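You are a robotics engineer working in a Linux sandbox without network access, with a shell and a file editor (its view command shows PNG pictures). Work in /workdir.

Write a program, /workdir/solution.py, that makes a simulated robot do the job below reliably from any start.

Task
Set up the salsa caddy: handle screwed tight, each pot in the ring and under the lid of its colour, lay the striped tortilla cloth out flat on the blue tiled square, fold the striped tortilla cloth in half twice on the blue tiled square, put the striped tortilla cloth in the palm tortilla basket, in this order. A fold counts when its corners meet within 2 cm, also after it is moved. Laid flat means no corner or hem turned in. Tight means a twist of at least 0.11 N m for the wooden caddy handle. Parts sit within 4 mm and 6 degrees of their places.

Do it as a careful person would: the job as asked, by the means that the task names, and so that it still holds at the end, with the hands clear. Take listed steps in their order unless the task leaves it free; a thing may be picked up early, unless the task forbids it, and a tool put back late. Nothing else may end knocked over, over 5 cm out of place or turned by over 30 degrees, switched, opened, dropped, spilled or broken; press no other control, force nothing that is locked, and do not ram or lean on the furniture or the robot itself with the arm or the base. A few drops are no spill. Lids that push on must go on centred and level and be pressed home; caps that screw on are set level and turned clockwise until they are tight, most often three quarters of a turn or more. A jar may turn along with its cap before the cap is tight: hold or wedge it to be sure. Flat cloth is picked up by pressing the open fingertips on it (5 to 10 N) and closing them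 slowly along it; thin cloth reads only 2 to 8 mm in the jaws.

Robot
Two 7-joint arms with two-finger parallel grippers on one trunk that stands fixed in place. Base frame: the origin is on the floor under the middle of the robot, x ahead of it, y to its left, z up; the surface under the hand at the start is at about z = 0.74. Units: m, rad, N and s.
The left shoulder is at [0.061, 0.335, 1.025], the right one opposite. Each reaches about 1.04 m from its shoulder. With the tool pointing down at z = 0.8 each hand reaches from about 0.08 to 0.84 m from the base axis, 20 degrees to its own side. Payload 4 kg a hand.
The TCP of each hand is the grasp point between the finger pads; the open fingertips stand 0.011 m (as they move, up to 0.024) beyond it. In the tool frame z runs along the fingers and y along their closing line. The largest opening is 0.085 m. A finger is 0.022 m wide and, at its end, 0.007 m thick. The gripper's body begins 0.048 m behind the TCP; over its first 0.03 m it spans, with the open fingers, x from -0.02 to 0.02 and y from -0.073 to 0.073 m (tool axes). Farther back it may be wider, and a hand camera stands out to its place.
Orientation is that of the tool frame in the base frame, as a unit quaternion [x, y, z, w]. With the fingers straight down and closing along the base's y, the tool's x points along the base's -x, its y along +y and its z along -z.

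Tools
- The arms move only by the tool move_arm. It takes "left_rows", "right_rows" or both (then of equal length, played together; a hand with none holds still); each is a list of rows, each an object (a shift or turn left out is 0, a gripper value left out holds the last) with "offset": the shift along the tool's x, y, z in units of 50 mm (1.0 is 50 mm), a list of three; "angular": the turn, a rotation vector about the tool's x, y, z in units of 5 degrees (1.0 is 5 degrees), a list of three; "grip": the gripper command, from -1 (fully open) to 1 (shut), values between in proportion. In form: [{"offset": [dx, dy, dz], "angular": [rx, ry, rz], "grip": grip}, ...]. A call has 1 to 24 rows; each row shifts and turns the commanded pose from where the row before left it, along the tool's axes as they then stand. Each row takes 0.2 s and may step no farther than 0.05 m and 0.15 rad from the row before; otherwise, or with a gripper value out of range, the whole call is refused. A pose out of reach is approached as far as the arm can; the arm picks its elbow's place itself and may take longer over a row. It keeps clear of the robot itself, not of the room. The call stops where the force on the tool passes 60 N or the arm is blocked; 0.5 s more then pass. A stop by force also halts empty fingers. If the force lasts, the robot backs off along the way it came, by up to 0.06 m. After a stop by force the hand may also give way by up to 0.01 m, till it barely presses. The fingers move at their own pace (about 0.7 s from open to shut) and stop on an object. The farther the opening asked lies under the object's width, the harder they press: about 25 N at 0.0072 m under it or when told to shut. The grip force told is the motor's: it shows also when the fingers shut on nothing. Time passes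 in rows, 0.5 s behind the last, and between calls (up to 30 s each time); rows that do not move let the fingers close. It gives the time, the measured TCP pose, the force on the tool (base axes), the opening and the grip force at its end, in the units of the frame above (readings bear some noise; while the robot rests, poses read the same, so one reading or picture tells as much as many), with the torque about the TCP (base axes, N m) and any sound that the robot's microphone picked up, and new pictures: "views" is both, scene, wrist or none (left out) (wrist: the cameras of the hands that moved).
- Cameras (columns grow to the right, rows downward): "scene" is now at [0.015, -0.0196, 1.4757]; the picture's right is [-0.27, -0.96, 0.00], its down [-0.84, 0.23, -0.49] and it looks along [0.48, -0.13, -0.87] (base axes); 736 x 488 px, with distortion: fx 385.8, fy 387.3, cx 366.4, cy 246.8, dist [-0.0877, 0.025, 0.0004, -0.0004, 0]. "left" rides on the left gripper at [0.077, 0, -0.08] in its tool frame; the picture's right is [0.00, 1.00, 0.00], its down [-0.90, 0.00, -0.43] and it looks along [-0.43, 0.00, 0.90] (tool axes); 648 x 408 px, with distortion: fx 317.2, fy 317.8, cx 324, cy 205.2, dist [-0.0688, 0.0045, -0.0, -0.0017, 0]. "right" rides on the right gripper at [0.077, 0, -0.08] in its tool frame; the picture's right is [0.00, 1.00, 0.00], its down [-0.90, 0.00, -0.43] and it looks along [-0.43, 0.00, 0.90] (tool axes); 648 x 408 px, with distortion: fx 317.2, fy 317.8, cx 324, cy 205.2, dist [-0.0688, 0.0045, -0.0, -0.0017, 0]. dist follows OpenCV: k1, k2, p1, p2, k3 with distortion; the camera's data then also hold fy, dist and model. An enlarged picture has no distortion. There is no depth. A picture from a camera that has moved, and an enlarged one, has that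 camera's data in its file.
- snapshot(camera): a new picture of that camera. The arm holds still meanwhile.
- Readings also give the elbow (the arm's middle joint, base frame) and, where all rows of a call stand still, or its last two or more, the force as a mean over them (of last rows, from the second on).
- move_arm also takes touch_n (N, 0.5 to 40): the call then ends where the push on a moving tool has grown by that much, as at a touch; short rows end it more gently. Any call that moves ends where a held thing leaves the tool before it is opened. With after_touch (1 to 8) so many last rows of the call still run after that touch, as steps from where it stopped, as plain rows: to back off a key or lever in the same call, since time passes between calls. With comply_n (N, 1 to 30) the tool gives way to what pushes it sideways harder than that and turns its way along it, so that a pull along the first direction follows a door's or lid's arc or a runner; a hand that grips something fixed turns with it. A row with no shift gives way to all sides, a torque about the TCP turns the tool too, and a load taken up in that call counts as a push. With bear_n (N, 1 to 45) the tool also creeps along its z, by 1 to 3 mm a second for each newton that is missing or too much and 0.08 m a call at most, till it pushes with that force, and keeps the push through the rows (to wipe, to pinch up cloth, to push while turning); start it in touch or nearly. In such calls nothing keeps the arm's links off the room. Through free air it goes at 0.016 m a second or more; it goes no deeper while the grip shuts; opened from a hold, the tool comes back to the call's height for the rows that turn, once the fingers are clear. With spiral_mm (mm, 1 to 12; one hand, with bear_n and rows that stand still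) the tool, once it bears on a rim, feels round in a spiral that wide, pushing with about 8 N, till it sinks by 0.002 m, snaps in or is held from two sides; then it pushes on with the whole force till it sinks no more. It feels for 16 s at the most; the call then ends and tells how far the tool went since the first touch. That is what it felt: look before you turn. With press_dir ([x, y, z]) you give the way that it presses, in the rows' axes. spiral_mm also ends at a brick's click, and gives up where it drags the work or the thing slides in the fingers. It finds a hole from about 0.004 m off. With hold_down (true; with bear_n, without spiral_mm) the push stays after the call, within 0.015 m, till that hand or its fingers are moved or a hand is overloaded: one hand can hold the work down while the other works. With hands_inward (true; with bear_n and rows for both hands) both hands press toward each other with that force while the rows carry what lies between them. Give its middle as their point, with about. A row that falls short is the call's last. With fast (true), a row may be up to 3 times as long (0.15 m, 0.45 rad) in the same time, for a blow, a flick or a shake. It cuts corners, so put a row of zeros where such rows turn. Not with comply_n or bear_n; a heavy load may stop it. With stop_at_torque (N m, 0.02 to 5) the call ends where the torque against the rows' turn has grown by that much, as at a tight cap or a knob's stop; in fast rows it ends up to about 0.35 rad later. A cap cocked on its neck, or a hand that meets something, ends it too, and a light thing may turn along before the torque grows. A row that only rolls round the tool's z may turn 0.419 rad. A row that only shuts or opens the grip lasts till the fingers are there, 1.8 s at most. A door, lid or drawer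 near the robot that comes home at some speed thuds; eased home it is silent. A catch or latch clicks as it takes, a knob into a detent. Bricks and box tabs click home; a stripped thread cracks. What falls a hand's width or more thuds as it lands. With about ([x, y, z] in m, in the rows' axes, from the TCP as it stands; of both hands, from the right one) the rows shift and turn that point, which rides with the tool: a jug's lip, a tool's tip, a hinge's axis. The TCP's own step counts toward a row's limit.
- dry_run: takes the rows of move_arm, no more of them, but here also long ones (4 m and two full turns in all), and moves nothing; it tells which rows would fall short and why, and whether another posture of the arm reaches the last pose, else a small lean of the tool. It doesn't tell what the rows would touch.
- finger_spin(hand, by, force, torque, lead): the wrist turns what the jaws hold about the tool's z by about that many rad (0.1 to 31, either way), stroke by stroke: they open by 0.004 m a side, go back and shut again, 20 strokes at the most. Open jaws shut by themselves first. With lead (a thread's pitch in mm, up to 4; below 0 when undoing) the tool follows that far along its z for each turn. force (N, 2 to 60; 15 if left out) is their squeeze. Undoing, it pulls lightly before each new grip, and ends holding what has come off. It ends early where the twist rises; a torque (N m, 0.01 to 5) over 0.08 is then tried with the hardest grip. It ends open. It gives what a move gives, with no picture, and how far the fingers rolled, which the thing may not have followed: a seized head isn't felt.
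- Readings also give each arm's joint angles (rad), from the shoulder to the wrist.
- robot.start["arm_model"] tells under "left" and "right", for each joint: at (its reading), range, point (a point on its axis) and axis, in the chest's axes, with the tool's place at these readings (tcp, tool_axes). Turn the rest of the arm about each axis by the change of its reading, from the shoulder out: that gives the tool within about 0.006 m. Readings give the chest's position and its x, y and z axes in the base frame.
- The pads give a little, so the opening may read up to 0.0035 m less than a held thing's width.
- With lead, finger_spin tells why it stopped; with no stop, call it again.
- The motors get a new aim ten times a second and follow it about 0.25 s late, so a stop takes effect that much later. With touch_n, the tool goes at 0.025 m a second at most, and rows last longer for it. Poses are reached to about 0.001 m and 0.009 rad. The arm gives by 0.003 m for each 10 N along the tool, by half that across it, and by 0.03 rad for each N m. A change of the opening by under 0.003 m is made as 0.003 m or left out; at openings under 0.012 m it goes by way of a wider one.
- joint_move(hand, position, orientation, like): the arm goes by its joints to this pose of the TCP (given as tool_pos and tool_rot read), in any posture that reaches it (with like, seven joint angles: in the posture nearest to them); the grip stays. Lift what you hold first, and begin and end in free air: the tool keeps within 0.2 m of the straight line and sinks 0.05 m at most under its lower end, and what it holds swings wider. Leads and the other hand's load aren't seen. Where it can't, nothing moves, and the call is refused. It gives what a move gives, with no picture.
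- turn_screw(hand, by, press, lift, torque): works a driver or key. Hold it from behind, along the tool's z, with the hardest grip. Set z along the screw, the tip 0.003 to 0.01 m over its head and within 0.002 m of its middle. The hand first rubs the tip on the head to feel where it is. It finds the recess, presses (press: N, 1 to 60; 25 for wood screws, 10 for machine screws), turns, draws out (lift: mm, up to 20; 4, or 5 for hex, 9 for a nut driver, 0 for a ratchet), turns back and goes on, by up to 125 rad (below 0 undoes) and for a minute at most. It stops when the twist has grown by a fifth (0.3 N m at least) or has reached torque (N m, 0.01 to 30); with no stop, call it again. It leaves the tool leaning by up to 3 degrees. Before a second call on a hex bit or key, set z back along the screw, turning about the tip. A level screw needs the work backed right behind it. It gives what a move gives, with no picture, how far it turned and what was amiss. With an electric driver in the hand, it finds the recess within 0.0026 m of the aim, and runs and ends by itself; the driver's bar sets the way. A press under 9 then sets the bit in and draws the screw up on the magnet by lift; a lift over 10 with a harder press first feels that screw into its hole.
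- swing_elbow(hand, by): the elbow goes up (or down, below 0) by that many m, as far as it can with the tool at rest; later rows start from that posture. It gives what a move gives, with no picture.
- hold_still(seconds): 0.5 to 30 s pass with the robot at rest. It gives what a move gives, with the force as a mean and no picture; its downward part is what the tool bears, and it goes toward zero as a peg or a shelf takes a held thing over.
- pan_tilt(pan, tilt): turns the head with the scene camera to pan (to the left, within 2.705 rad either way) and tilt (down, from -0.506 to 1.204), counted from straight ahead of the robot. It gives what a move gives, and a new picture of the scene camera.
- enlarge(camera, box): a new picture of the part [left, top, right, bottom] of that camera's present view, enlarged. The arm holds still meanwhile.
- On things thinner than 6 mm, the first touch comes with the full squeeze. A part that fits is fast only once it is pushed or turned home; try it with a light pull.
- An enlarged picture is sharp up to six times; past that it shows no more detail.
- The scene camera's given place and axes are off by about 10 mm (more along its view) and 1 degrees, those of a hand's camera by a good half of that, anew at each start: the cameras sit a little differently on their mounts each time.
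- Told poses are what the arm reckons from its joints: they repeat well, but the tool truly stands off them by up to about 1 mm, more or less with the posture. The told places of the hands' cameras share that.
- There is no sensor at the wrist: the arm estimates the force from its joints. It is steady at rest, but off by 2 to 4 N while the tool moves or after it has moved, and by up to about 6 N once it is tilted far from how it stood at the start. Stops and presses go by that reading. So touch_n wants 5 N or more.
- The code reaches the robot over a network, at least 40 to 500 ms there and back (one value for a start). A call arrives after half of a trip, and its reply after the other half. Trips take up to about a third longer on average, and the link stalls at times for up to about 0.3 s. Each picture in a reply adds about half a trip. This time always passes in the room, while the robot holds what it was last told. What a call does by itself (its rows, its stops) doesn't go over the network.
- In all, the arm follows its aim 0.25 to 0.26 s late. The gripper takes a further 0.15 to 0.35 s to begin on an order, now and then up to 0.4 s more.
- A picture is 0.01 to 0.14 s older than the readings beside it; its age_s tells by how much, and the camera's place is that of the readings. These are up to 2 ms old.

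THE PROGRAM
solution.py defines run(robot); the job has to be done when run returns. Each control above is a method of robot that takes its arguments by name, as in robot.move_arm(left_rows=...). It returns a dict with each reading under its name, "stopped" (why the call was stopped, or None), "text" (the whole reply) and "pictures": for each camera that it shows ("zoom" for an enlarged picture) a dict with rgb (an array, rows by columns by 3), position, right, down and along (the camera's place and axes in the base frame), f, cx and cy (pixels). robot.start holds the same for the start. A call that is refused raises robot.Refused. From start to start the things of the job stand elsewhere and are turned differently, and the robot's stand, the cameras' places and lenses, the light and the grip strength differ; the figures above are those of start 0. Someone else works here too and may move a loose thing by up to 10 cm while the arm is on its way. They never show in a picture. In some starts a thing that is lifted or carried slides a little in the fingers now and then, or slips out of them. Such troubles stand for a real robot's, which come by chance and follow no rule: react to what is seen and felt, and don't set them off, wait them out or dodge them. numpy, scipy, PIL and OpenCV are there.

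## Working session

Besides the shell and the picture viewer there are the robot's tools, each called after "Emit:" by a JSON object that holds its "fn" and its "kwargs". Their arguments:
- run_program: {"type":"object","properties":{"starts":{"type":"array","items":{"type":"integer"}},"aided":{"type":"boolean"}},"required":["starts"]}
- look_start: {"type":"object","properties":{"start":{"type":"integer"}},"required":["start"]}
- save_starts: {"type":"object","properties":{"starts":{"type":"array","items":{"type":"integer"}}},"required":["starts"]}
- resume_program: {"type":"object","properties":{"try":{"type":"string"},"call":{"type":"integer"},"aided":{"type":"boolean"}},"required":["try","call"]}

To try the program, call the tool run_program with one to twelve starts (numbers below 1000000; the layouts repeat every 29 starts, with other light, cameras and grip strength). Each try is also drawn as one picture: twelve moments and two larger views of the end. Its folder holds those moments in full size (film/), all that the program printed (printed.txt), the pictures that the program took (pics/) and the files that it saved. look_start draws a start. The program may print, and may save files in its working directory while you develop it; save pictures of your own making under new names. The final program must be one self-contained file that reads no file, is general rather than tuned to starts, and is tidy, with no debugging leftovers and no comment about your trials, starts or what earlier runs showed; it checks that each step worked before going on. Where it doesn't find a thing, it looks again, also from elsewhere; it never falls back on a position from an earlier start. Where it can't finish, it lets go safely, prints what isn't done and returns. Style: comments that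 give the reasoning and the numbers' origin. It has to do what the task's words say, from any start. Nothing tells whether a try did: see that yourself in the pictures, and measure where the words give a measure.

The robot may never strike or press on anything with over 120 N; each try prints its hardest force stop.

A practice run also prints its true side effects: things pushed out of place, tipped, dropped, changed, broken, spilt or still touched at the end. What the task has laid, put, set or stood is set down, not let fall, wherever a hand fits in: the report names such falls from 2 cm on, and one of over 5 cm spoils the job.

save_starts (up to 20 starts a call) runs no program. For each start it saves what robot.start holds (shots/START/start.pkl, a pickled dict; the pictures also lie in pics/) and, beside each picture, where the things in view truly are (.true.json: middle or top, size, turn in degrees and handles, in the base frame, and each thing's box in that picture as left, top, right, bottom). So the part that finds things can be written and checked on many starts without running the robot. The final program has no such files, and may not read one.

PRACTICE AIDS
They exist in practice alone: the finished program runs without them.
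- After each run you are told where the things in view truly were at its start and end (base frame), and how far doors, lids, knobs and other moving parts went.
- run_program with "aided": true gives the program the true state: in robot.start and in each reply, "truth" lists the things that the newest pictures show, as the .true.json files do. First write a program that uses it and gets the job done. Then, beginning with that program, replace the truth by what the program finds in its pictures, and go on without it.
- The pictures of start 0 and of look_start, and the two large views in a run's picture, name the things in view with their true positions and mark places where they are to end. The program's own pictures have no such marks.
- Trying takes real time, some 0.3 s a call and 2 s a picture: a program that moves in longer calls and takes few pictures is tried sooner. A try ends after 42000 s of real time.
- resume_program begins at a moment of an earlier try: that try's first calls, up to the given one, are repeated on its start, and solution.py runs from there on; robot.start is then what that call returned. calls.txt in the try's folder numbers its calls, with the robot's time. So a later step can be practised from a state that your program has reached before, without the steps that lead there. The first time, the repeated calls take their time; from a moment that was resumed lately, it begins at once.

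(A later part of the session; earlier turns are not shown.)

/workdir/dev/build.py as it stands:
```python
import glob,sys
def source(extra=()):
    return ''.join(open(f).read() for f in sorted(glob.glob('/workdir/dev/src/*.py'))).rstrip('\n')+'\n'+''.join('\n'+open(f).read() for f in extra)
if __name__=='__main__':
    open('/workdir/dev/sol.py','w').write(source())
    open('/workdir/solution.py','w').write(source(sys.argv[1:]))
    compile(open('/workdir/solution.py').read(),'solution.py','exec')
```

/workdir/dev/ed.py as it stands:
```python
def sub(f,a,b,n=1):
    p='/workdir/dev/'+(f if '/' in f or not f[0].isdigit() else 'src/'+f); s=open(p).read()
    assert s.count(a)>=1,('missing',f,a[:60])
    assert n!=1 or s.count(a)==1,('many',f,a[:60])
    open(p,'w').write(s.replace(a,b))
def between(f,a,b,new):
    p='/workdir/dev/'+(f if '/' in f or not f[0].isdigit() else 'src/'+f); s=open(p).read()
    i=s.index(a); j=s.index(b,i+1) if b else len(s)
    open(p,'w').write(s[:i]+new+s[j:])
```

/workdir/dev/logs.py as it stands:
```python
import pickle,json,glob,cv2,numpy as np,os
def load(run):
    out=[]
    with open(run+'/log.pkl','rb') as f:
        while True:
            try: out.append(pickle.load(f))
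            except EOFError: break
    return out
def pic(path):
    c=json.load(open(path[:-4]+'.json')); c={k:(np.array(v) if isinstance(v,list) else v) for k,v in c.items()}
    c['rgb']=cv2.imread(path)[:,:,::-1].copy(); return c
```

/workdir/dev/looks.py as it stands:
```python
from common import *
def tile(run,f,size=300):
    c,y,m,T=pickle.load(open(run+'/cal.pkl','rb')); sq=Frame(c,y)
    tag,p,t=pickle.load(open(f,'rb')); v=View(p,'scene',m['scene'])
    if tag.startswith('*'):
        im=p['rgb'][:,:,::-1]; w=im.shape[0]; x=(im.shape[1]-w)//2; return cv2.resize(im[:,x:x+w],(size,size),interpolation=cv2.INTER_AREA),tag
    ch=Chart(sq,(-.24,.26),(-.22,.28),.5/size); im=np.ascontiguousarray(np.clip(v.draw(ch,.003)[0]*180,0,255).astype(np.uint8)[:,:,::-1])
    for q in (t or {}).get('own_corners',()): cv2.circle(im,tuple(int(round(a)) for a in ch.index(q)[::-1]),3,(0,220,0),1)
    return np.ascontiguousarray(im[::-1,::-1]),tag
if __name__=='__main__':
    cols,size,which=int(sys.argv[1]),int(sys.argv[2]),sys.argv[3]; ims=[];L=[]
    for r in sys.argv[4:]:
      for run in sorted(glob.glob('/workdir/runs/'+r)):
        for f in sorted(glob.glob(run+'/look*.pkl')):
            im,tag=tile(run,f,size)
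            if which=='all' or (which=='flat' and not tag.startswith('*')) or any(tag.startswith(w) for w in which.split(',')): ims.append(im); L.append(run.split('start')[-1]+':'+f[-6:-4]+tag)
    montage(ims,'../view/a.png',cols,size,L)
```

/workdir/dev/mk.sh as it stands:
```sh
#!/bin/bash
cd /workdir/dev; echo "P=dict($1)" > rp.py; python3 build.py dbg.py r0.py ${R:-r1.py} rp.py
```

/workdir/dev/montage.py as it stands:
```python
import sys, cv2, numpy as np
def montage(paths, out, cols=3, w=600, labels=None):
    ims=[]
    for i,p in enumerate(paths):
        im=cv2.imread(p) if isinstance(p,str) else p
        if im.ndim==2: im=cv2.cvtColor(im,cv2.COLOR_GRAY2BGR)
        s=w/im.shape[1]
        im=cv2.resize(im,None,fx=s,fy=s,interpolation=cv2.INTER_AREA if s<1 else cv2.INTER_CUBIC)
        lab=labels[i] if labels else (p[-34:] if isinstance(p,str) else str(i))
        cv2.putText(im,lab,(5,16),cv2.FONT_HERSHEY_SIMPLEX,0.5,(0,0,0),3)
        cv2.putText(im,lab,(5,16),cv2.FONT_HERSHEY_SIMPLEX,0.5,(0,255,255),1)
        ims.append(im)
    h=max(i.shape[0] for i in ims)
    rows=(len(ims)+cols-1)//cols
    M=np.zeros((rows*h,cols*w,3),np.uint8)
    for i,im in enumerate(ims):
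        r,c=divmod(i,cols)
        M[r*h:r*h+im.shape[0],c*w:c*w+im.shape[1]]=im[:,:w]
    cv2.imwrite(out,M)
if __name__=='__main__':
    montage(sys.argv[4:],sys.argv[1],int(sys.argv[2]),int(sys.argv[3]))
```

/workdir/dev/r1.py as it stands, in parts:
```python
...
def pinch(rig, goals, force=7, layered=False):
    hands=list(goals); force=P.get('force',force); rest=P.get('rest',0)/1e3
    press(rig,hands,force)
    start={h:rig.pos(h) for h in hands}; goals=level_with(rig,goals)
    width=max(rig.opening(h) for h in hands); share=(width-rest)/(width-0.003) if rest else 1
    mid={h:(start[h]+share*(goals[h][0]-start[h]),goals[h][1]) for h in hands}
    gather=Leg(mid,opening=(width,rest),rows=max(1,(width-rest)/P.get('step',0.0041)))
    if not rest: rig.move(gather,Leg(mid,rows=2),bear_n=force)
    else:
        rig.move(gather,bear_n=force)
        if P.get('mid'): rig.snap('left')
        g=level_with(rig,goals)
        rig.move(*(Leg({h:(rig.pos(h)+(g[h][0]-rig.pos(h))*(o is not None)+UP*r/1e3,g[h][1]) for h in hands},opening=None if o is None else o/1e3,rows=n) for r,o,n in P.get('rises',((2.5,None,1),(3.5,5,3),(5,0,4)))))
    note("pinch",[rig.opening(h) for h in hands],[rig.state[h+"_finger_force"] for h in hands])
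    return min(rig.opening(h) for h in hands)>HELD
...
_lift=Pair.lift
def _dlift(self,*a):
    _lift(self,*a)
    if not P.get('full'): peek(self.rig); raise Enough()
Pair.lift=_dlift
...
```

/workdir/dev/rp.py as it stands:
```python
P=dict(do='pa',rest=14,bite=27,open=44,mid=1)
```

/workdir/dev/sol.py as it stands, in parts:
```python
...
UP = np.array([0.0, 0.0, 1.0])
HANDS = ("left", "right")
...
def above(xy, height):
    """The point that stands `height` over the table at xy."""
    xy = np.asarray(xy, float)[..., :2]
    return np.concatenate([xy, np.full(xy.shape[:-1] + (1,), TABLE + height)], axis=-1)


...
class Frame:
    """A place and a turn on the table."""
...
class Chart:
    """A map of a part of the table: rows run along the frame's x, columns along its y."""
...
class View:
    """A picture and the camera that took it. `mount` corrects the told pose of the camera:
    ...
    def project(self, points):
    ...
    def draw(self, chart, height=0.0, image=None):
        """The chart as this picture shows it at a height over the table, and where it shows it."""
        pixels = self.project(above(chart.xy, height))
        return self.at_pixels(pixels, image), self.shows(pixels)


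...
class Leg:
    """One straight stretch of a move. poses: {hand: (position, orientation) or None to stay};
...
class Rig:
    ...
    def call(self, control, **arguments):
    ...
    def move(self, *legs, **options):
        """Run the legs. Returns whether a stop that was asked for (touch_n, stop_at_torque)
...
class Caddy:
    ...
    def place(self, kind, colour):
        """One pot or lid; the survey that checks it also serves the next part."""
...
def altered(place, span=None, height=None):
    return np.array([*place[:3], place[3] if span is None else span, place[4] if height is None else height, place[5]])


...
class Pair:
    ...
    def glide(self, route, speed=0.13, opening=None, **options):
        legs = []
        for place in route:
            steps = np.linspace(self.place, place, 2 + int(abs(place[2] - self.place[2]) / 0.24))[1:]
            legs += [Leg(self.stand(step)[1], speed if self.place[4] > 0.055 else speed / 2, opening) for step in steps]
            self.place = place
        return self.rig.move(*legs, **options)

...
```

```bash
cd /workdir/dev; python3 rs.py '106*'; cut -c1-260 ../runs/106*/out.txt | tail -22
```

```text
106 do:pa,rest:14,bite:27,open:44,mid:1 [2.4 2.] [44.7 45.1] 
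    pinch (-4,-3,0) (-4,-4,0) (-4,-4,0) (-1,-5,1) [2.4, 2.0] hang (0,0,65) (1,7,67) (-24,-12,69) (-25,-17,75)
NOTE board [(array([-0.08  , -0.3547]), array([0.0647, 0.1486]))] 0.0399
  #4 move_arm t=353.4 real=841  l[1] p=[0.4611, 0.3983, 1.0504] F=[0.7, 1.3, 1.0] Mz=-0.09 o=0.0405 g=0.1 q7=0.175 e=[0.1589, 0.3539, 1.4331] r[1] p=[0.4608, -0.3615, 1.0496] F=[0.1, -0.8, -2.3] Mz=-0.03 o=0.0401 g=0.1 q7=0.045 e=[0.1551, -0.3532, 1.4341]  
  #5 enlarge scene
  #6 enlarge scene
NOTE basket 0.2202 [0.3384 0.3584] 0.0349
NOTE look 1 open 0.26 str 0.93 sides [152. 148. 147. 144.] blunt [4. 5. 4. 3.] 0.26 [[-88, 105, 2], [-89, 97, 3], [-84, 102, 9], [-81, 103, 1]]
NOTE pair [ 0.4692  0.0541 -0.0364  0.104   0.004   0.    ] (0, 0) 0.0136
  #7 move_arm t=360.0 real=848  l[24] p=[0.4694, 0.1124, 0.7667] F=[0.4, -1.3, 2.1] Mz=-0.12 o=0.0449 g=0.4 q7=-1.511 e=[0.332, 0.261, 1.3381] r[24] p=[0.4661, -0.0012, 0.7689] F=[-0.2, -2.8, 0.2] Mz=0.07 o=0.0439 g=0.1 q7=-2.059 e=[0.323, -0.191, 1.3219]  
  #8 move_arm t=361.4 real=851 {'bear_n': 8} l[4] p=[0.47, 0.1115, 0.7656] F=[-0.6, -0.3, 8.3] Mz=-0.19 o=0.0449 g=1.6 q7=-1.513 e=[0.333, 0.259, 1.3369] r[4] p=[0.4666, 0.0009, 0.7646] F=[-0.5, -1.6, 8.2] Mz=0.15 o=0.0445 g=1.7 q7=-2.058 e=[0.3261, -0.1888, 1
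  #9 move_arm t=362.9 real=854 {'bear_n': 8} l[4] p=[0.47, 0.1115, 0.7656] F=[-0.6, -0.2, 8.4] Mz=-0.18 o=0.0449 g=1.6 q7=-1.515 e=[0.334, 0.259, 1.337] r[4] p=[0.4666, 0.0009, 0.7646] F=[-0.5, -1.6, 8.1] Mz=0.15 o=0.0449 g=2.3 q7=-2.058 e=[0.3262, -0.1878, 1.
  #10 move_arm t=365.1 real=862 {'bear_n': 8} l[8] p=[0.4585, 0.1119, 0.7682] F=[0.6, -2.6, 7.0] Mz=-0.06 o=0.0139 g=1.2 q7=-1.51 e=[0.326, 0.2611, 1.3429] r[8] p=[0.4551, 0.0002, 0.7673] F=[1.6, 0.4, 7.1] Mz=0.01 o=0.0136 g=0.3 q7=-2.059 e=[0.3169, -0.1889, 1
  #11 snapshot left
  #12 move_arm t=368.2 real=875  l[8] p=[0.4505, 0.1124, 0.7687] F=[-0.9, -3.0, 1.4] Mz=0.0 o=0.0024 g=44.7 q7=-1.503 e=[0.3239, 0.2629, 1.345] r[8] p=[0.4455, -0.0038, 0.7671] F=[0.0, 2.1, -0.7] Mz=-0.04 o=0.002 g=45.1 q7=-2.059 e=[0.3158, -0.1898, 1.3279]  
NOTE pinch [0.0024, 0.002] [44.7, 45.1]
  #13 snapshot left
PEEK [[-92, 101, 2], [-93, 93, 3], [-85, 97, 10], [-85, 100, 1]]
  #14 move_arm t=374.1 real=903  l[24] p=[0.3182, 0.2706, 0.9645] F=[-1.4, -2.6, 0.9] Mz=0.01 o=0.0024 g=44.7 q7=-1.482 e=[0.059, 0.3359, 1.446] r[24] p=[0.3187, 0.1584, 0.9617] F=[-0.9, 0.0, -0.6] Mz=-0.06 o=0.002 g=45.2 q7=-2.534 e=[0.182, -0.174, 1.396]  
  #15 move_arm t=376.1 real=911  l[7] p=[0.2012, 0.4076, 0.9652] F=[-0.5, -0.4, 0.0] Mz=-0.07 o=0.0024 g=44.7 q7=-1.107 e=[-0.048, 0.3269, 1.4321] r[7] p=[0.2066, 0.2974, 0.9598] F=[-1.8, -0.5, 0.6] Mz=-0.03 o=0.002 g=44.9 q7=-2.815 e=[0.141, -0.093, 1.3632]  
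  #16 move_arm t=377.3 real=915  l[3] p=[0.2016, 0.4075, 0.9652] F=[-0.5, -0.1, 0.3] Mz=-0.06 o=0.0024 g=44.9 q7=-1.107 e=[-0.048, 0.3269, 1.4321] r[3] p=[0.2065, 0.2972, 0.9596] F=[-1.1, -0.5, 0.4] Mz=0.07 o=0.002 g=44.3 q7=-2.803 e=[0.1428, -0.0939, 1.3628] 
NOTE lifted [0.0024, 0.002]
  #17 snapshot left
PEEK [[-202, 406, 67], [-227, 387, 69], [-228, 382, 75], [-203, 399, 65]]
```

```bash
cd /workdir/dev; python3 - <<'E'
from ed import *
sub('r1.py','''def _dlift(self,*a):
    _lift(self,*a)
''','''def _dlift(self,h,then):
    _lift(self,h if P.get('full') else 0.17,then if P.get('full') else altered(self.place,height=0.17))
''')
E
./mk.sh "do='pa',rest=14,bite=32,open=48,mid=1"
```

```text
(no output)
```

Emit:
{"fn": "resume_program", "kwargs": {"try": "103_start130", "call": 154, "aided": true}}

```text
start 130: the program ran to its end; ended at 374 s after 16 calls; force stops 0; side effects: tortilla cloth is still touched; picture: runs/107_start130/film.png
truly, at the start (base frame, m): stone caddy base middle [0.559, -0.22, 0.756], turned -84.0 degrees; red salsa pot middle [0.363, -0.186, 0.769], turned 141.0 degrees; red pot lid middle [0.283, -0.288, 0.763], turned -88.0 degrees; green salsa pot middle [0.275, -0.47, 0.769], turned 65.0 degrees; green pot lid middle [0.285, -0.366, 0.763], turned -88.0 degrees; white cream pot middle [0.365, -0.363, 0.769], turned -88.0 degrees; white pot lid middle [0.28, -0.21, 0.763], turned -88.0 degrees; wooden caddy handle middle [0.357, -0.442, 0.81], turned -88.0 degrees; striped tortilla cloth middle [0.605, 0.383, 0.756], its own corners [[0.729, 0.35, 0.766], [0.675, 0.429, 0.743], [0.564, 0.349, 0.747], [0.629, 0.351, 0.747]], 24% lying open; blue tiled square top [0.415, 0.03, 0.74], turned 90.0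 degrees; tortilla basket top [0.34, 0.361, 0.745], turned -88.0 degrees; palm tortilla basket middle [0.34, 0.361, 0.76], turned -88.0 degrees; caddy leaflet middle [0.821, -0.075, 0.873], turned -90.0 degrees; purple prep board middle [0.324, -0.322, 0.744], turned -88.0 degrees
truly, at the end (base frame, m): stone caddy base middle [0.559, -0.22, 0.756], turned -84.0 degrees; red salsa pot middle [0.363, -0.186, 0.769], turned 141.0 degrees; red pot lid middle [0.283, -0.288, 0.763], turned -88.0 degrees; green salsa pot middle [0.275, -0.47, 0.769], turned 65.0 degrees; green pot lid middle [0.285, -0.366, 0.763], turned -88.0 degrees; white cream pot middle [0.365, -0.363, 0.769], turned -88.0 degrees; white pot lid middle [0.28, -0.21, 0.763], turned -88.0 degrees; wooden caddy handle middle [0.357, -0.442, 0.81], turned -88.0 degrees; striped tortilla cloth middle [0.441, 0.055, 0.85], its own corners [[0.449, 0.127, 0.773], [0.434, 0.113, 0.778], [0.437, 0.127, 0.795], [0.449, 0.122, 0.774]], 6% lying open; blue tiled square top [0.415, 0.03, 0.74], turned 90.0 degrees; tortilla basket top [0.34, 0.361, 0.745], turned -88.0 degrees; palm tortilla basket middle [0.34, 0.361, 0.76], turned -88.0 degrees; purple prep board middle [0.324, -0.322, 0.744], turned -88.0 degrees; caddy leaflet middle [0.821, -0.075, 0.873], turned -90.0 degrees
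```

```bash
cd /workdir/dev; ./mk.sh "do='pa',rest=14,bite=23,open=40,mid=1"
```

```text
(no output)
```

Emit:
{"fn": "resume_program", "kwargs": {"try": "103_start130", "call": 154, "aided": true}}

```text
start 130: the program ran to its end; ended at 378 s after 16 calls; force stops 0; side effects: tortilla cloth is still touched; picture: runs/108_start130/film.png
truly, at the start (base frame, m): stone caddy base middle [0.559, -0.22, 0.756], turned -84.0 degrees; red salsa pot middle [0.363, -0.186, 0.769], turned 141.0 degrees; red pot lid middle [0.283, -0.288, 0.763], turned -88.0 degrees; green salsa pot middle [0.275, -0.47, 0.769], turned 65.0 degrees; green pot lid middle [0.285, -0.366, 0.763], turned -88.0 degrees; white cream pot middle [0.365, -0.363, 0.769], turned -88.0 degrees; white pot lid middle [0.28, -0.21, 0.763], turned -88.0 degrees; wooden caddy handle middle [0.357, -0.442, 0.81], turned -88.0 degrees; striped tortilla cloth middle [0.605, 0.383, 0.756], its own corners [[0.729, 0.35, 0.766], [0.675, 0.429, 0.743], [0.564, 0.349, 0.747], [0.629, 0.351, 0.747]], 24% lying open; blue tiled square top [0.415, 0.03, 0.74], turned 90.0 degrees; tortilla basket top [0.34, 0.361, 0.745], turned -88.0 degrees; palm tortilla basket middle [0.34, 0.361, 0.76], turned -88.0 degrees; caddy leaflet middle [0.821, -0.075, 0.873], turned -90.0 degrees; purple prep board middle [0.324, -0.322, 0.744], turned -88.0 degrees
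truly, at the end (base frame, m): stone caddy base middle [0.559, -0.22, 0.756], turned -84.0 degrees; red salsa pot middle [0.363, -0.186, 0.769], turned 141.0 degrees; red pot lid middle [0.283, -0.288, 0.763], turned -88.0 degrees; green salsa pot middle [0.275, -0.47, 0.769], turned 65.0 degrees; green pot lid middle [0.285, -0.366, 0.763], turned -88.0 degrees; white cream pot middle [0.365, -0.363, 0.769], turned -88.0 degrees; white pot lid middle [0.28, -0.21, 0.763], turned -88.0 degrees; wooden caddy handle middle [0.357, -0.442, 0.81], turned -88.0 degrees; striped tortilla cloth middle [0.453, 0.054, 0.841], its own corners [[0.458, 0.117, 0.761], [0.444, 0.107, 0.763], [0.432, 0.128, 0.78], [0.458, 0.122, 0.773]], 7% lying open; blue tiled square top [0.415, 0.03, 0.74], turned 90.0 degrees; tortilla basket top [0.34, 0.361, 0.745], turned -88.0 degrees; palm tortilla basket middle [0.34, 0.361, 0.76], turned -88.0 degrees; caddy leaflet middle [0.821, -0.075, 0.873], turned -90.0 degrees; purple prep board middle [0.324, -0.322, 0.744], turned -88.0 degrees
```

```bash
cd /workdir/dev; ./mk.sh "do='pa',rest=18,bite=37,open=52,mid=1,rises=((3,None,1),(6,5,3),(7,0,4))"
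```

```text
(no output)
```

Emit:
{"fn": "resume_program", "kwargs": {"try": "103_start130", "call": 154, "aided": true}}

```text
start 130: the program ran to its end; ended at 374 s after 16 calls; force stops 0; side effects: tortilla cloth is still touched; picture: runs/109_start130/film.png
truly, at the start (base frame, m): stone caddy base middle [0.559, -0.22, 0.756], turned -84.0 degrees; red salsa pot middle [0.363, -0.186, 0.769], turned 141.0 degrees; red pot lid middle [0.283, -0.288, 0.763], turned -88.0 degrees; green salsa pot middle [0.275, -0.47, 0.769], turned 65.0 degrees; green pot lid middle [0.285, -0.366, 0.763], turned -88.0 degrees; white cream pot middle [0.365, -0.363, 0.769], turned -88.0 degrees; white pot lid middle [0.28, -0.21, 0.763], turned -88.0 degrees; wooden caddy handle middle [0.357, -0.442, 0.81], turned -88.0 degrees; striped tortilla cloth middle [0.605, 0.383, 0.756], its own corners [[0.729, 0.35, 0.766], [0.675, 0.429, 0.743], [0.564, 0.349, 0.747], [0.629, 0.351, 0.747]], 24% lying open; blue tiled square top [0.415, 0.03, 0.74], turned 90.0 degrees; tortilla basket top [0.34, 0.361, 0.745], turned -88.0 degrees; palm tortilla basket middle [0.34, 0.361, 0.76], turned -88.0 degrees; caddy leaflet middle [0.821, -0.075, 0.873], turned -90.0 degrees; purple prep board middle [0.324, -0.322, 0.744], turned -88.0 degrees
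truly, at the end (base frame, m): stone caddy base middle [0.559, -0.22, 0.756], turned -84.0 degrees; red salsa pot middle [0.363, -0.186, 0.769], turned 141.0 degrees; red pot lid middle [0.283, -0.288, 0.763], turned -88.0 degrees; green salsa pot middle [0.275, -0.47, 0.769], turned 65.0 degrees; green pot lid middle [0.285, -0.366, 0.763], turned -88.0 degrees; white cream pot middle [0.365, -0.363, 0.769], turned -88.0 degrees; white pot lid middle [0.28, -0.21, 0.763], turned -88.0 degrees; wooden caddy handle middle [0.357, -0.442, 0.81], turned -88.0 degrees; striped tortilla cloth middle [0.435, 0.062, 0.852], its own corners [[0.44, 0.132, 0.774], [0.429, 0.122, 0.788], [0.433, 0.139, 0.807], [0.445, 0.125, 0.774]], 7% lying open; blue tiled square top [0.415, 0.03, 0.74], turned 90.0 degrees; tortilla basket top [0.34, 0.361, 0.745], turned -88.0 degrees; palm tortilla basket middle [0.34, 0.361, 0.76], turned -88.0 degrees; purple prep board middle [0.324, -0.322, 0.744], turned -88.0 degrees; caddy leaflet middle [0.821, -0.075, 0.873], turned -90.0 degrees
```

```bash
cd /workdir/dev; python3 rs.py '10[6-9]*'; cat > rz.py <<'E'
import sys,glob,cv2,numpy as np
from common import montage
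ims=[];L=[]
for g in sys.argv[1:]:
  for run in sorted(glob.glob('/workdir/runs/'+g)):
    ps=sorted(glob.glob(run+'/pics/*_left.png'),key=lambda p:int(p.split('/')[-1].split('_')[0]))
    for p in ps[-3:]:
        im=cv2.imread(p)[110:330,214:434]; ims.append(cv2.resize(np.clip(im.astype(float)**.8*3.2,0,255).astype('uint8'),(260,260),interpolation=cv2.INTER_CUBIC)); L.append(run[14:17])
montage(ims,'../view/a.png',6,260,L)
E
python3 rz.py '10[6-9]*'
```

```text
106 do:pa,rest:14,bite:27,open:44,mid:1 [2.4 2.] [44.7 45.1] 
    pinch (-4,-3,0) (-4,-4,0) (-4,-4,0) (-1,-5,1) [2.4, 2.0] hang (0,0,65) (1,7,67) (-24,-12,69) (-25,-17,75)
107 do:pa,rest:14,bite:32,open:48,mid:1 [2.4 2.4] [44.4 44.6] 
    pinch (-8,-9,0) (-8,-10,0) (-7,-10,1) (-2,-5,1) [2.4, 2.4] hang (0,0,34) (0,5,33) (-13,-9,38) (-10,4,55)
108 do:pa,rest:14,bite:23,open:40,mid:1 [1.7 4.1] [44.9 6.6] 
    pinch (-2,0,0) (-2,-1,0) (-3,-1,0) (-3,-1,0) [1.7, 4.1] hang (0,0,33) (1,-5,21) (-14,-14,23) (-28,6,40)
109 do:pa,rest:18,bite:37,open:52,mid:1,rises:((3,None,1),(6,5,3),(7,0,4)) [2.7 2.] [44.4 44.6] 
    pinch (-3,5,0) (-3,4,0) (-4,5,0) (6,12,-1) [2.7, 2.0] hang (0,0,34) (-4,7,34) (-16,-3,48) (-11,15,68)
```

View /workdir/view/a.png

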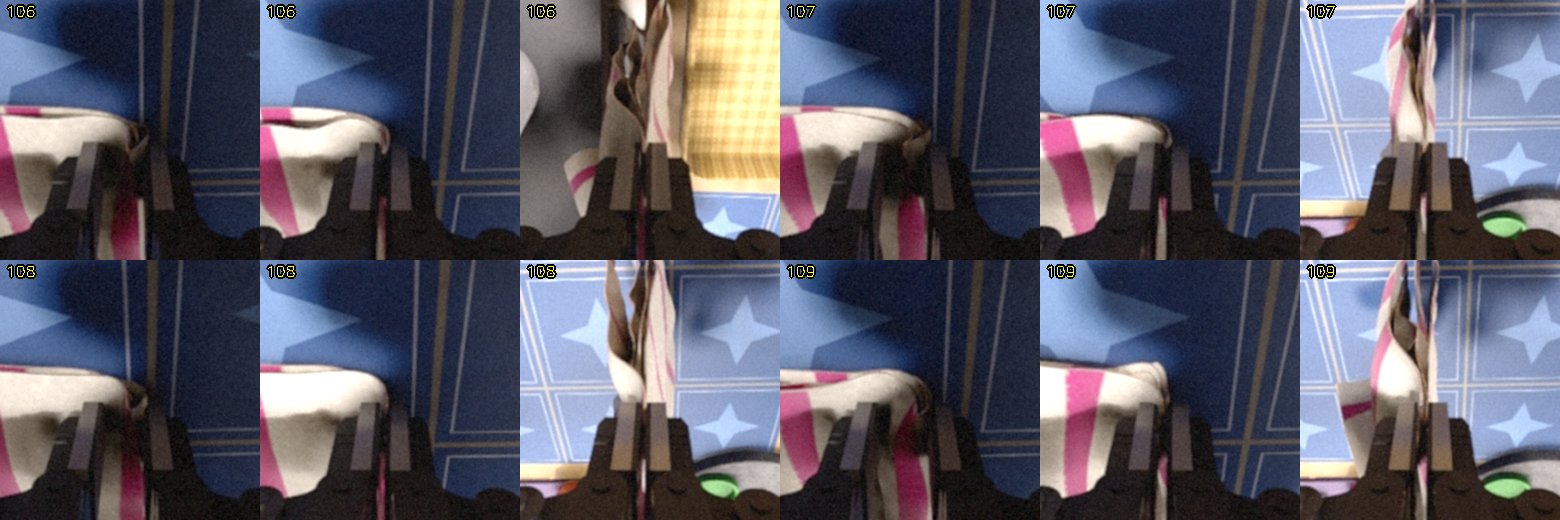

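```bash
cd /workdir/dev; for r in 104_start199 104_start205 104_start217 105_start230 105_start209; do grep -B14 "NOTE act put_away$" ../runs/$r/out.txt | grep move_arm | tail -8 | sed -E 's/.*t=([0-9.]+) .* l\[([0-9]+)\].* o=(\S+) g=(\S+) .* r\[.* o=(\S+) g=(\S+).*/\1:\3\/\4,\5\/\6/' | tr '\n' ' '; echo; done
python3 - <<'E'
from ed import *
sub('r1.py','''    if not rest: rig.move(gather,Leg(mid,rows=2),bear_n=force)
''','''    up=lambda r:{h:(goals[h][0]+UP*r/1e3,goals[h][1]) for h in hands}
    if not rest: rig.move(gather,Leg(mid,rows=2),bear_n=force)
    elif P.get('one'): rig.move(gather,*(Leg(up(r),opening=o/1e3,rows=n) for r,o,n in P['one']),bear_n=force)
''')
E
./mk.sh "do='pa',rest=5,bite=30,open=46,step=0.0083,one=((4,5,1),(5,0,3)),full=1"
```

```text
966.7:0.0032/5.1,0.0032/3.2 970.0:0.0032/5.6,0.0032/3.6 971.4:0.0032/5.6,0.0032/2.8 976.7:0.0032/5.5,0.0032/3.6 978.9:0.0224/0.0,0.022/0.1 980.1:0.0224/0.1,0.022/0.1 982.7:0.0404/0.1,0.04/0.0 984.9:0.0404/0.0,0.04/0.2 
1038.2:0.002/21.8,0.0041/2.6 1040.3:0.002/22.3,0.0041/2.4 1041.5:0.002/22.1,0.0037/2.6 1045.7:0.002/22.2,0.0041/2.3 1047.5:0.0221/0.1,0.0221/0.2 1049.0:0.0221/0.2,0.0221/0.0 1051.1:0.0401/0.1,0.0401/0.2 1053.1:0.0401/0.0,0.0401/0.1 
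1370.6:0.002/25.2,0.0035/4.4 1373.1:0.002/25.2,0.0035/4.5 1374.5:0.002/24.8,0.0035/4.7 1379.5:0.002/25.4,0.004/4.9 1381.5:0.022/0.1,0.022/0.1 1382.8:0.022/0.1,0.022/0.2 1385.0:0.04/0.1,0.04/0.0 1387.2:0.04/0.1,0.04/0.1 
1101.6:0.002/6.0,0.0036/6.6 1103.8:0.002/5.7,0.0036/6.3 1105.7:0.002/5.9,0.0036/6.9 1110.2:0.002/5.4,0.0036/6.5 1112.2:0.022/0.0,0.022/0.1 1114.5:0.022/0.0,0.0216/0.1 1116.6:0.04/0.0,0.0408/0.2 1117.8:0.04/0.0,0.0408/0.1 
1554.6:0.0032/6.6,0.0035/7.6 1556.8:0.0032/7.2,0.0035/7.5 1558.0:0.0032/6.6,0.0035/7.0 1563.1:0.0032/7.2,0.0035/7.5 1564.9:0.0225/0.0,0.0215/0.0 1565.7:0.0225/0.0,0.0215/0.1 1567.8:0.0405/0.1,0.0395/0.1 1569.2:0.0405/0.2,0.0395/0.1 
```

Emit:
{"fn": "resume_program", "kwargs": {"try": "103_start130", "call": 154, "aided": true}}

```text
start 130: the program ran to its end; ended at 396 s after 23 calls; force stops 0; side effects: none; picture: runs/110_start130/film.png
truly, at the start (base frame, m): stone caddy base middle [0.559, -0.22, 0.756], turned -84.0 degrees; red salsa pot middle [0.363, -0.186, 0.769], turned 141.0 degrees; red pot lid middle [0.283, -0.288, 0.763], turned -88.0 degrees; green salsa pot middle [0.275, -0.47, 0.769], turned 65.0 degrees; green pot lid middle [0.285, -0.366, 0.763], turned -88.0 degrees; white cream pot middle [0.365, -0.363, 0.769], turned -88.0 degrees; white pot lid middle [0.28, -0.21, 0.763], turned -88.0 degrees; wooden caddy handle middle [0.357, -0.442, 0.81], turned -88.0 degrees; striped tortilla cloth middle [0.605, 0.383, 0.756], its own corners [[0.729, 0.35, 0.766], [0.675, 0.429, 0.743], [0.564, 0.349, 0.747], [0.629, 0.351, 0.747]], 24% lying open; blue tiled square top [0.415, 0.03, 0.74], turned 90.0 degrees; tortilla basket top [0.34, 0.361, 0.745], turned -88.0 degrees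; palm tortilla basket middle [0.34, 0.361, 0.76], turned -88.0 degrees; caddy leaflet middle [0.821, -0.075, 0.873], turned -90.0 degrees; purple prep board middle [0.324, -0.322, 0.744], turned -88.0 degrees
truly, at the end (base frame, m): stone caddy base middle [0.559, -0.22, 0.756], turned -84.0 degrees; red salsa pot middle [0.363, -0.186, 0.769], turned 141.0 degrees; red pot lid middle [0.283, -0.288, 0.763], turned -88.0 degrees; green salsa pot middle [0.275, -0.47, 0.769], turned 65.0 degrees; green pot lid middle [0.285, -0.366, 0.763], turned -88.0 degrees; white cream pot middle [0.365, -0.363, 0.769], turned -88.0 degrees; white pot lid middle [0.28, -0.21, 0.763], turned -88.0 degrees; wooden caddy handle middle [0.357, -0.442, 0.81], turned -88.0 degrees; striped tortilla cloth middle [0.346, 0.36, 0.749], its own corners [[0.27, 0.43, 0.747], [0.27, 0.414, 0.75], [0.285, 0.43, 0.755], [0.271, 0.427, 0.746]], 26% lying open; blue tiled square top [0.415, 0.03, 0.74], turned 90.0 degrees; tortilla basket top [0.34, 0.361, 0.745], turned -88.0 degrees; palm tortilla basket middle [0.34, 0.361, 0.76], turned -88.0 degrees; purple prep board middle [0.324, -0.322, 0.744], turned -88.0 degrees
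```

```bash
cd /workdir/dev; python3 rs.py '110*'; grep move_arm ../runs/110*/out.txt | sed -E 's/ (q7|Mz)=\S+//g; s/ e=\[[^]]*\]//g' | cut -c1-240
```

```text
110 do:pa,rest:5,bite:30,open:46,step:0.0083,one:((4,5,1),(5,0,3)),full:1 [4.1 2.] [6.6 44.8] 
    pinch (1,-4,0) (1,-5,0) (1,-4,0) (4,-4,0) [2.4, 2.0] hang (0,0,60) (-1,6,61) (-17,-10,64) (-19,1,85) end (0,0,6) (-1,3,7) (-1,-13,10) (14,3,15) gap 21 str 0 91 sides [148 149 149 150 ] blunt [12 2 2 6 ] <run_path>.Trouble: the cloth is not seen folded in the basket
  #2 move_arm t=352.3 real=2  l[1] p=[0.4599, 0.3985, 1.0493] F=[-1.0, -1.1, -1.4] o=0.0405 g=0.1 r[1] p=[0.4594, -0.3616, 1.0498] F=[1.0, -0.7, -0.3] o=0.0401 g=0.1  
  #4 move_arm t=353.4 real=3  l[1] p=[0.4611, 0.3983, 1.0504] F=[0.7, 1.3, 1.0] o=0.0405 g=0.1 r[1] p=[0.4608, -0.3615, 1.0496] F=[0.1, -0.8, -2.3] o=0.0401 g=0.1  
  #7 move_arm t=359.9 real=11  l[24] p=[0.4674, 0.1116, 0.766] F=[-0.8, -2.2, 0.6] o=0.0469 g=0.6 r[24] p=[0.4639, -0.0013, 0.7682] F=[-0.1, -0.3, 0.0] o=0.0459 g=0.1  
  #8 move_arm t=361.3 real=16 {'bear_n': 8} l[4] p=[0.4677, 0.1108, 0.7651] F=[-0.3, 0.9, 9.4] o=0.0473 g=2.1 r[4] p=[0.465, 0.0006, 0.7642] F=[0.4, -2.3, 7.7] o=0.0469 g=2.0  
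  #9 move_arm t=362.7 real=22 {'bear_n': 8} l[4] p=[0.4676, 0.111, 0.7653] F=[1.1, 0.5, 9.0] o=0.0469 g=1.5 r[4] p=[0.4651, 0.0006, 0.7642] F=[0.3, -2.5, 7.9] o=0.0469 g=1.8  
  #10 move_arm t=370.2 real=64 {'bear_n': 8} l[10] p=[0.4509, 0.1118, 0.7684] F=[0.0, -2.1, 7.0] o=0.0041 g=6.6 r[10] p=[0.4465, -0.0002, 0.7668] F=[1.9, -1.2, 7.9] o=0.002 g=44.8  
  #12 move_arm t=375.8 real=94  l[24] p=[0.317, 0.2693, 0.9601] F=[0.5, -2.8, 0.9] o=0.0024 g=44.4 r[24] p=[0.3144, 0.1558, 0.9588] F=[-0.2, 1.9, -1.1] o=0.002 g=44.6  
  #13 move_arm t=377.9 real=105  l[7] p=[0.2002, 0.4068, 0.9609] F=[-1.0, -1.9, -0.4] o=0.0024 g=44.6 r[7] p=[0.2015, 0.2933, 0.957] F=[0.2, 2.0, -2.2] o=0.002 g=44.4  
  #14 move_arm t=379.1 real=111  l[3] p=[0.201, 0.406, 0.9608] F=[-0.8, -1.1, 0.0] o=0.0024 g=44.6 r[3] p=[0.2028, 0.2929, 0.9578] F=[-0.1, 2.0, -1.4] o=0.002 g=45.1  
  #16 move_arm t=383.6 real=136  l[18] p=[0.4028, 0.4171, 0.7766] F=[0.1, -3.7, 0.7] o=0.0024 g=44.9 r[18] p=[0.4066, 0.3048, 0.7769] F=[1.2, 3.9, 1.4] o=0.002 g=44.3  
  #17 move_arm t=385.6 real=145  l[4] p=[0.4027, 0.4175, 0.7767] F=[-0.3, -0.9, 0.2] o=0.0224 g=0.1 r[4] p=[0.4063, 0.3049, 0.7771] F=[1.0, 0.2, -0.3] o=0.0221 g=0.0  
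  #18 move_arm t=386.5 real=148  l[1] p=[0.4022, 0.4156, 0.7884] F=[0.0, -0.9, -0.7] o=0.0224 g=0.1 r[1] p=[0.406, 0.3043, 0.7879] F=[-0.4, 0.3, -1.8] o=0.0221 g=0.1  
  #19 move_arm t=388.5 real=151  l[7] p=[0.4026, 0.4181, 0.9242] F=[-1.1, -1.2, -0.1] o=0.0405 g=0.0 r[7] p=[0.4066, 0.3048, 0.9249] F=[0.1, -0.6, -0.7] o=0.0401 g=0.1  
  #20 move_arm t=389.8 real=152  l[3] p=[0.4005, 0.4912, 0.9643] F=[-0.4, -0.2, -0.6] o=0.0405 g=0.0 r[3] p=[0.4093, 0.2303, 0.9629] F=[1.2, 1.5, -0.7] o=0.0401 g=0.1  
  #21 move_arm t=393.3 real=155  l[14] p=[0.4599, 0.3972, 1.0483] F=[-1.1, 0.1, -1.4] o=0.0405 g=0.0 r[14] p=[0.4596, -0.3616, 1.0537] F=[0.0, -2.0, -0.5] o=0.0401 g=0.1  
  #22 move_arm t=395.7 real=156  l[5] p=[0.2843, 0.3587, 0.9751] F=[0.0, -1.1, 1.8] o=0.0847 g=0.0  
```

```bash
cd /workdir/dev; python3 - <<'E'
from ed import *
sub('r1.py','''    if not P.get('full'): peek''','''    if P.get('show'):
        rig=self.rig; self.glide([np.array([0.6,0.04,0,self.place[3],0.4,0])]); rig.move(Leg(dict.fromkeys(HANDS),rows=3))
        rig.head=rig.call('pan_tilt',pan=0.05,tilt=0.6)['pictures']['scene']
        v=View(rig.head,'scene',rig.mounts['scene']); u,w=v.project(above((0.6,0.04),0.35)[None])[0]
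        rig.call('enlarge',camera='scene',box=[int(u-66),int(w-44),int(u+66),int(w+44)])
    if not P.get('full'): peek''')
E
./mk.sh "do='pa',rest=14,bite=32,open=48,mid=1,show=1"
```

```text
(no output)
```

Emit:
{"fn": "resume_program", "kwargs": {"try": "103_start130", "call": 154, "aided": true}}

```text
start 130: the program ran to its end; ended at 379 s after 20 calls; force stops 0; side effects: tortilla cloth is still touched; picture: runs/111_start130/film.png
truly, at the start (base frame, m): stone caddy base middle [0.559, -0.22, 0.756], turned -84.0 degrees; red salsa pot middle [0.363, -0.186, 0.769], turned 141.0 degrees; red pot lid middle [0.283, -0.288, 0.763], turned -88.0 degrees; green salsa pot middle [0.275, -0.47, 0.769], turned 65.0 degrees; green pot lid middle [0.285, -0.366, 0.763], turned -88.0 degrees; white cream pot middle [0.365, -0.363, 0.769], turned -88.0 degrees; white pot lid middle [0.28, -0.21, 0.763], turned -88.0 degrees; wooden caddy handle middle [0.357, -0.442, 0.81], turned -88.0 degrees; striped tortilla cloth middle [0.605, 0.383, 0.756], its own corners [[0.729, 0.35, 0.766], [0.675, 0.429, 0.743], [0.564, 0.349, 0.747], [0.629, 0.351, 0.747]], 24% lying open; blue tiled square top [0.415, 0.03, 0.74], turned 90.0 degrees; tortilla basket top [0.34, 0.361, 0.745], turned -88.0 degrees; palm tortilla basket middle [0.34, 0.361, 0.76], turned -88.0 degrees; caddy leaflet middle [0.821, -0.075, 0.873], turned -90.0 degrees; purple prep board middle [0.324, -0.322, 0.744], turned -88.0 degrees
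truly, at the end (base frame, m): stone caddy base middle [0.559, -0.22, 0.756], turned -84.0 degrees; red salsa pot middle [0.363, -0.186, 0.769], turned 141.0 degrees; red pot lid middle [0.283, -0.288, 0.763], turned -88.0 degrees; green salsa pot middle [0.275, -0.47, 0.769], turned 65.0 degrees; green pot lid middle [0.285, -0.366, 0.763], turned -88.0 degrees; white cream pot middle [0.365, -0.363, 0.769], turned -88.0 degrees; white pot lid middle [0.28, -0.21, 0.763], turned -88.0 degrees; wooden caddy handle middle [0.357, -0.442, 0.81], turned -88.0 degrees; striped tortilla cloth middle [0.597, 0.039, 1.08], its own corners [[0.6, 0.109, 1.002], [0.589, 0.094, 1.006], [0.592, 0.111, 1.026], [0.6, 0.103, 1.002]], 6% lying open; blue tiled square top [0.415, 0.03, 0.74], turned 90.0 degrees; tortilla basket top [0.34, 0.361, 0.745], turned -88.0 degrees; caddy leaflet middle [0.821, -0.075, 0.873], turned -90.0 degrees
```

```bash
cd /workdir/dev; python3 rs.py '111*'; ls ../runs/111*/pics/*.png; python3 - <<'E'
import glob,cv2,numpy as np
ps=sorted(glob.glob('/workdir/runs/111*/pics/*zoom*.png'))
a=cv2.imread(ps[-1]); b=cv2.imread(ps[0]); h,w=b.shape[:2]; b=b[int(h*.3):int(h*.75),int(w*.27):int(w*.72)]
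a=cv2.resize(a,(1050,700),interpolation=cv2.INTER_CUBIC); b=cv2.resize(b,(700,700),interpolation=cv2.INTER_CUBIC)
cv2.imwrite('/workdir/view/a.png',np.hstack([a,b]))
E
```

```text
111 do:pa,rest:14,bite:32,open:48,mid:1,show:1 [2.4 2.4] [44.9 44.6] 
    pinch (-8,-10,0) (-8,-11,0) (-7,-10,0) (-1,-4,-1) [2.4, 2.4] hang (0,0,262) (0,6,262) (-12,-9,266) (-9,8,286)
../runs/111_start130/pics/188_zoom.png
../runs/111_start130/pics/189_scene.png
../runs/111_start130/pics/191_zoom.png
../runs/111_start130/pics/193_zoom.png
../runs/111_start130/pics/194_zoom.png
../runs/111_start130/pics/199_left.png
../runs/111_start130/pics/201_left.png
../runs/111_start130/pics/207_scene.png
../runs/111_start130/pics/208_zoom.png
../runs/111_start130/pics/209_left.png
```

View /workdir/view/a.png

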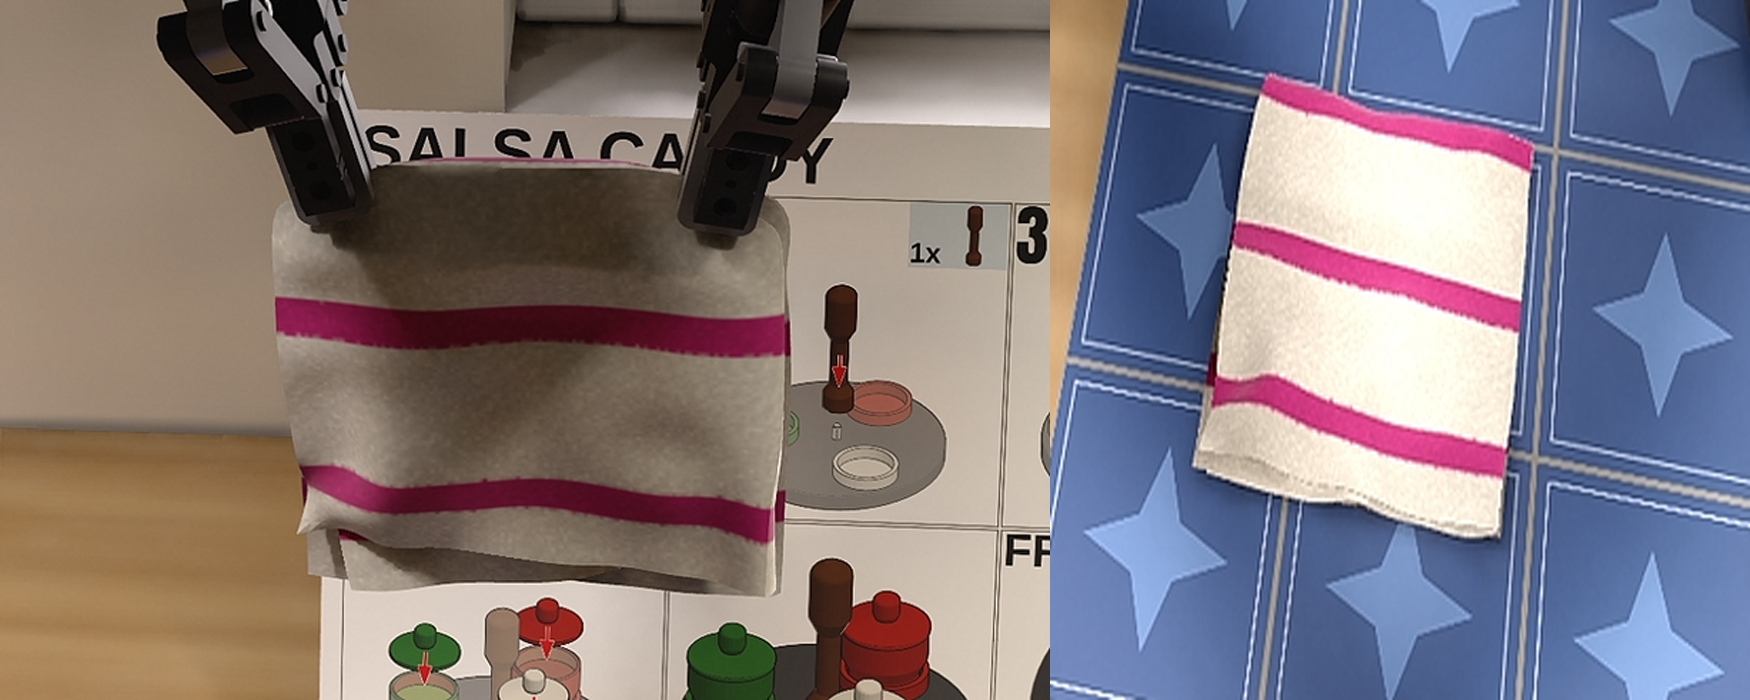

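```bash
cd /workdir/dev; cat lq.py; cat > lc.py <<'E'
"""lc.py COLS SIZE run:start:looks : top-down close-ups of packets"""
import sys,glob,pickle,cv2,numpy as np
from common import montage
import sol as S
ims=[];L=[]
for a in sys.argv[3:]:
    r,s,ks=a.split(':'); run='/workdir/runs/%s_start%s'%(r,s); c,y,m,T=pickle.load(open(run+'/cal.pkl','rb'))
    for k in ks.split(','):
        tag,pic,t=pickle.load(open(run+'/look%02d.pkl'%int(k),'rb')); cam='left' if tag else 'scene'
        v=S.View(pic,cam,m[cam]); ch=S.Chart(S.Frame(t['centre'],y),(-.1,.1),(-.1,.1),.0005)
        im=v.draw(ch,.008 if tag else .003)[0][::-1,::-1,::-1]; im=im/np.percentile(im,99)
        ims.append(np.clip(im*255,0,255).astype('uint8').copy()); L.append('%s:%s:%s'%(r,s,k))
montage(ims,'../view/a.png',int(sys.argv[1]),int(sys.argv[2]),L)
E
timeout 100 python3 lc.py 6 280 104:199:8,9 104:200:16,17 104:205:15,16 104:219:26,27 105:209:23,24 110:130:1,2 105:210:16,17 105:214:10,11 104:219:15,16
```

```text
"""lq.py COLS SIZE run:start:look ... : close crops round the cloth"""
from looks import *
cols,size=int(sys.argv[1]),int(sys.argv[2]); ims=[];L=[]
for a in sys.argv[3:]:
    R,s,ks=a.split(':'); run=glob.glob(f'/workdir/runs/{R}_start{s}')[0]
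    c,y,m,T=pickle.load(open(run+'/cal.pkl','rb')); sq=Frame(c,y)
    for k in ks.split(','):
        if not os.path.exists(f'{run}/look{int(k):02d}.pkl'): continue
        tag,p,t=pickle.load(open(f'{run}/look{int(k):02d}.pkl','rb'))
        cam='left' if tag=='*' else 'scene'
        r=.105 if t['lies_open']<.32 else .19
        v=View(p,cam,m[cam]); ch=Chart(Frame(t['centre'],y),(-r,r),(-r,r),2*r/size)
        im=np.ascontiguousarray(np.clip(v.draw(ch,.008 if tag=='*' else .004)[0]*170,0,255).astype(np.uint8)[:size,:size,::-1][::-1,::-1])
        px=lambda q:tuple(size-1-int(round(a)) for a in ch.index(q)[::-1])
        for i,q in enumerate(t['own_corners']):
            col=(255,0,0); cv2.circle(im,px(q),2,col,1)
        ims.append(im); L.append(f"{R}:{s}:{k}")
montage(ims,'../view/a.png',cols,size,L)
```

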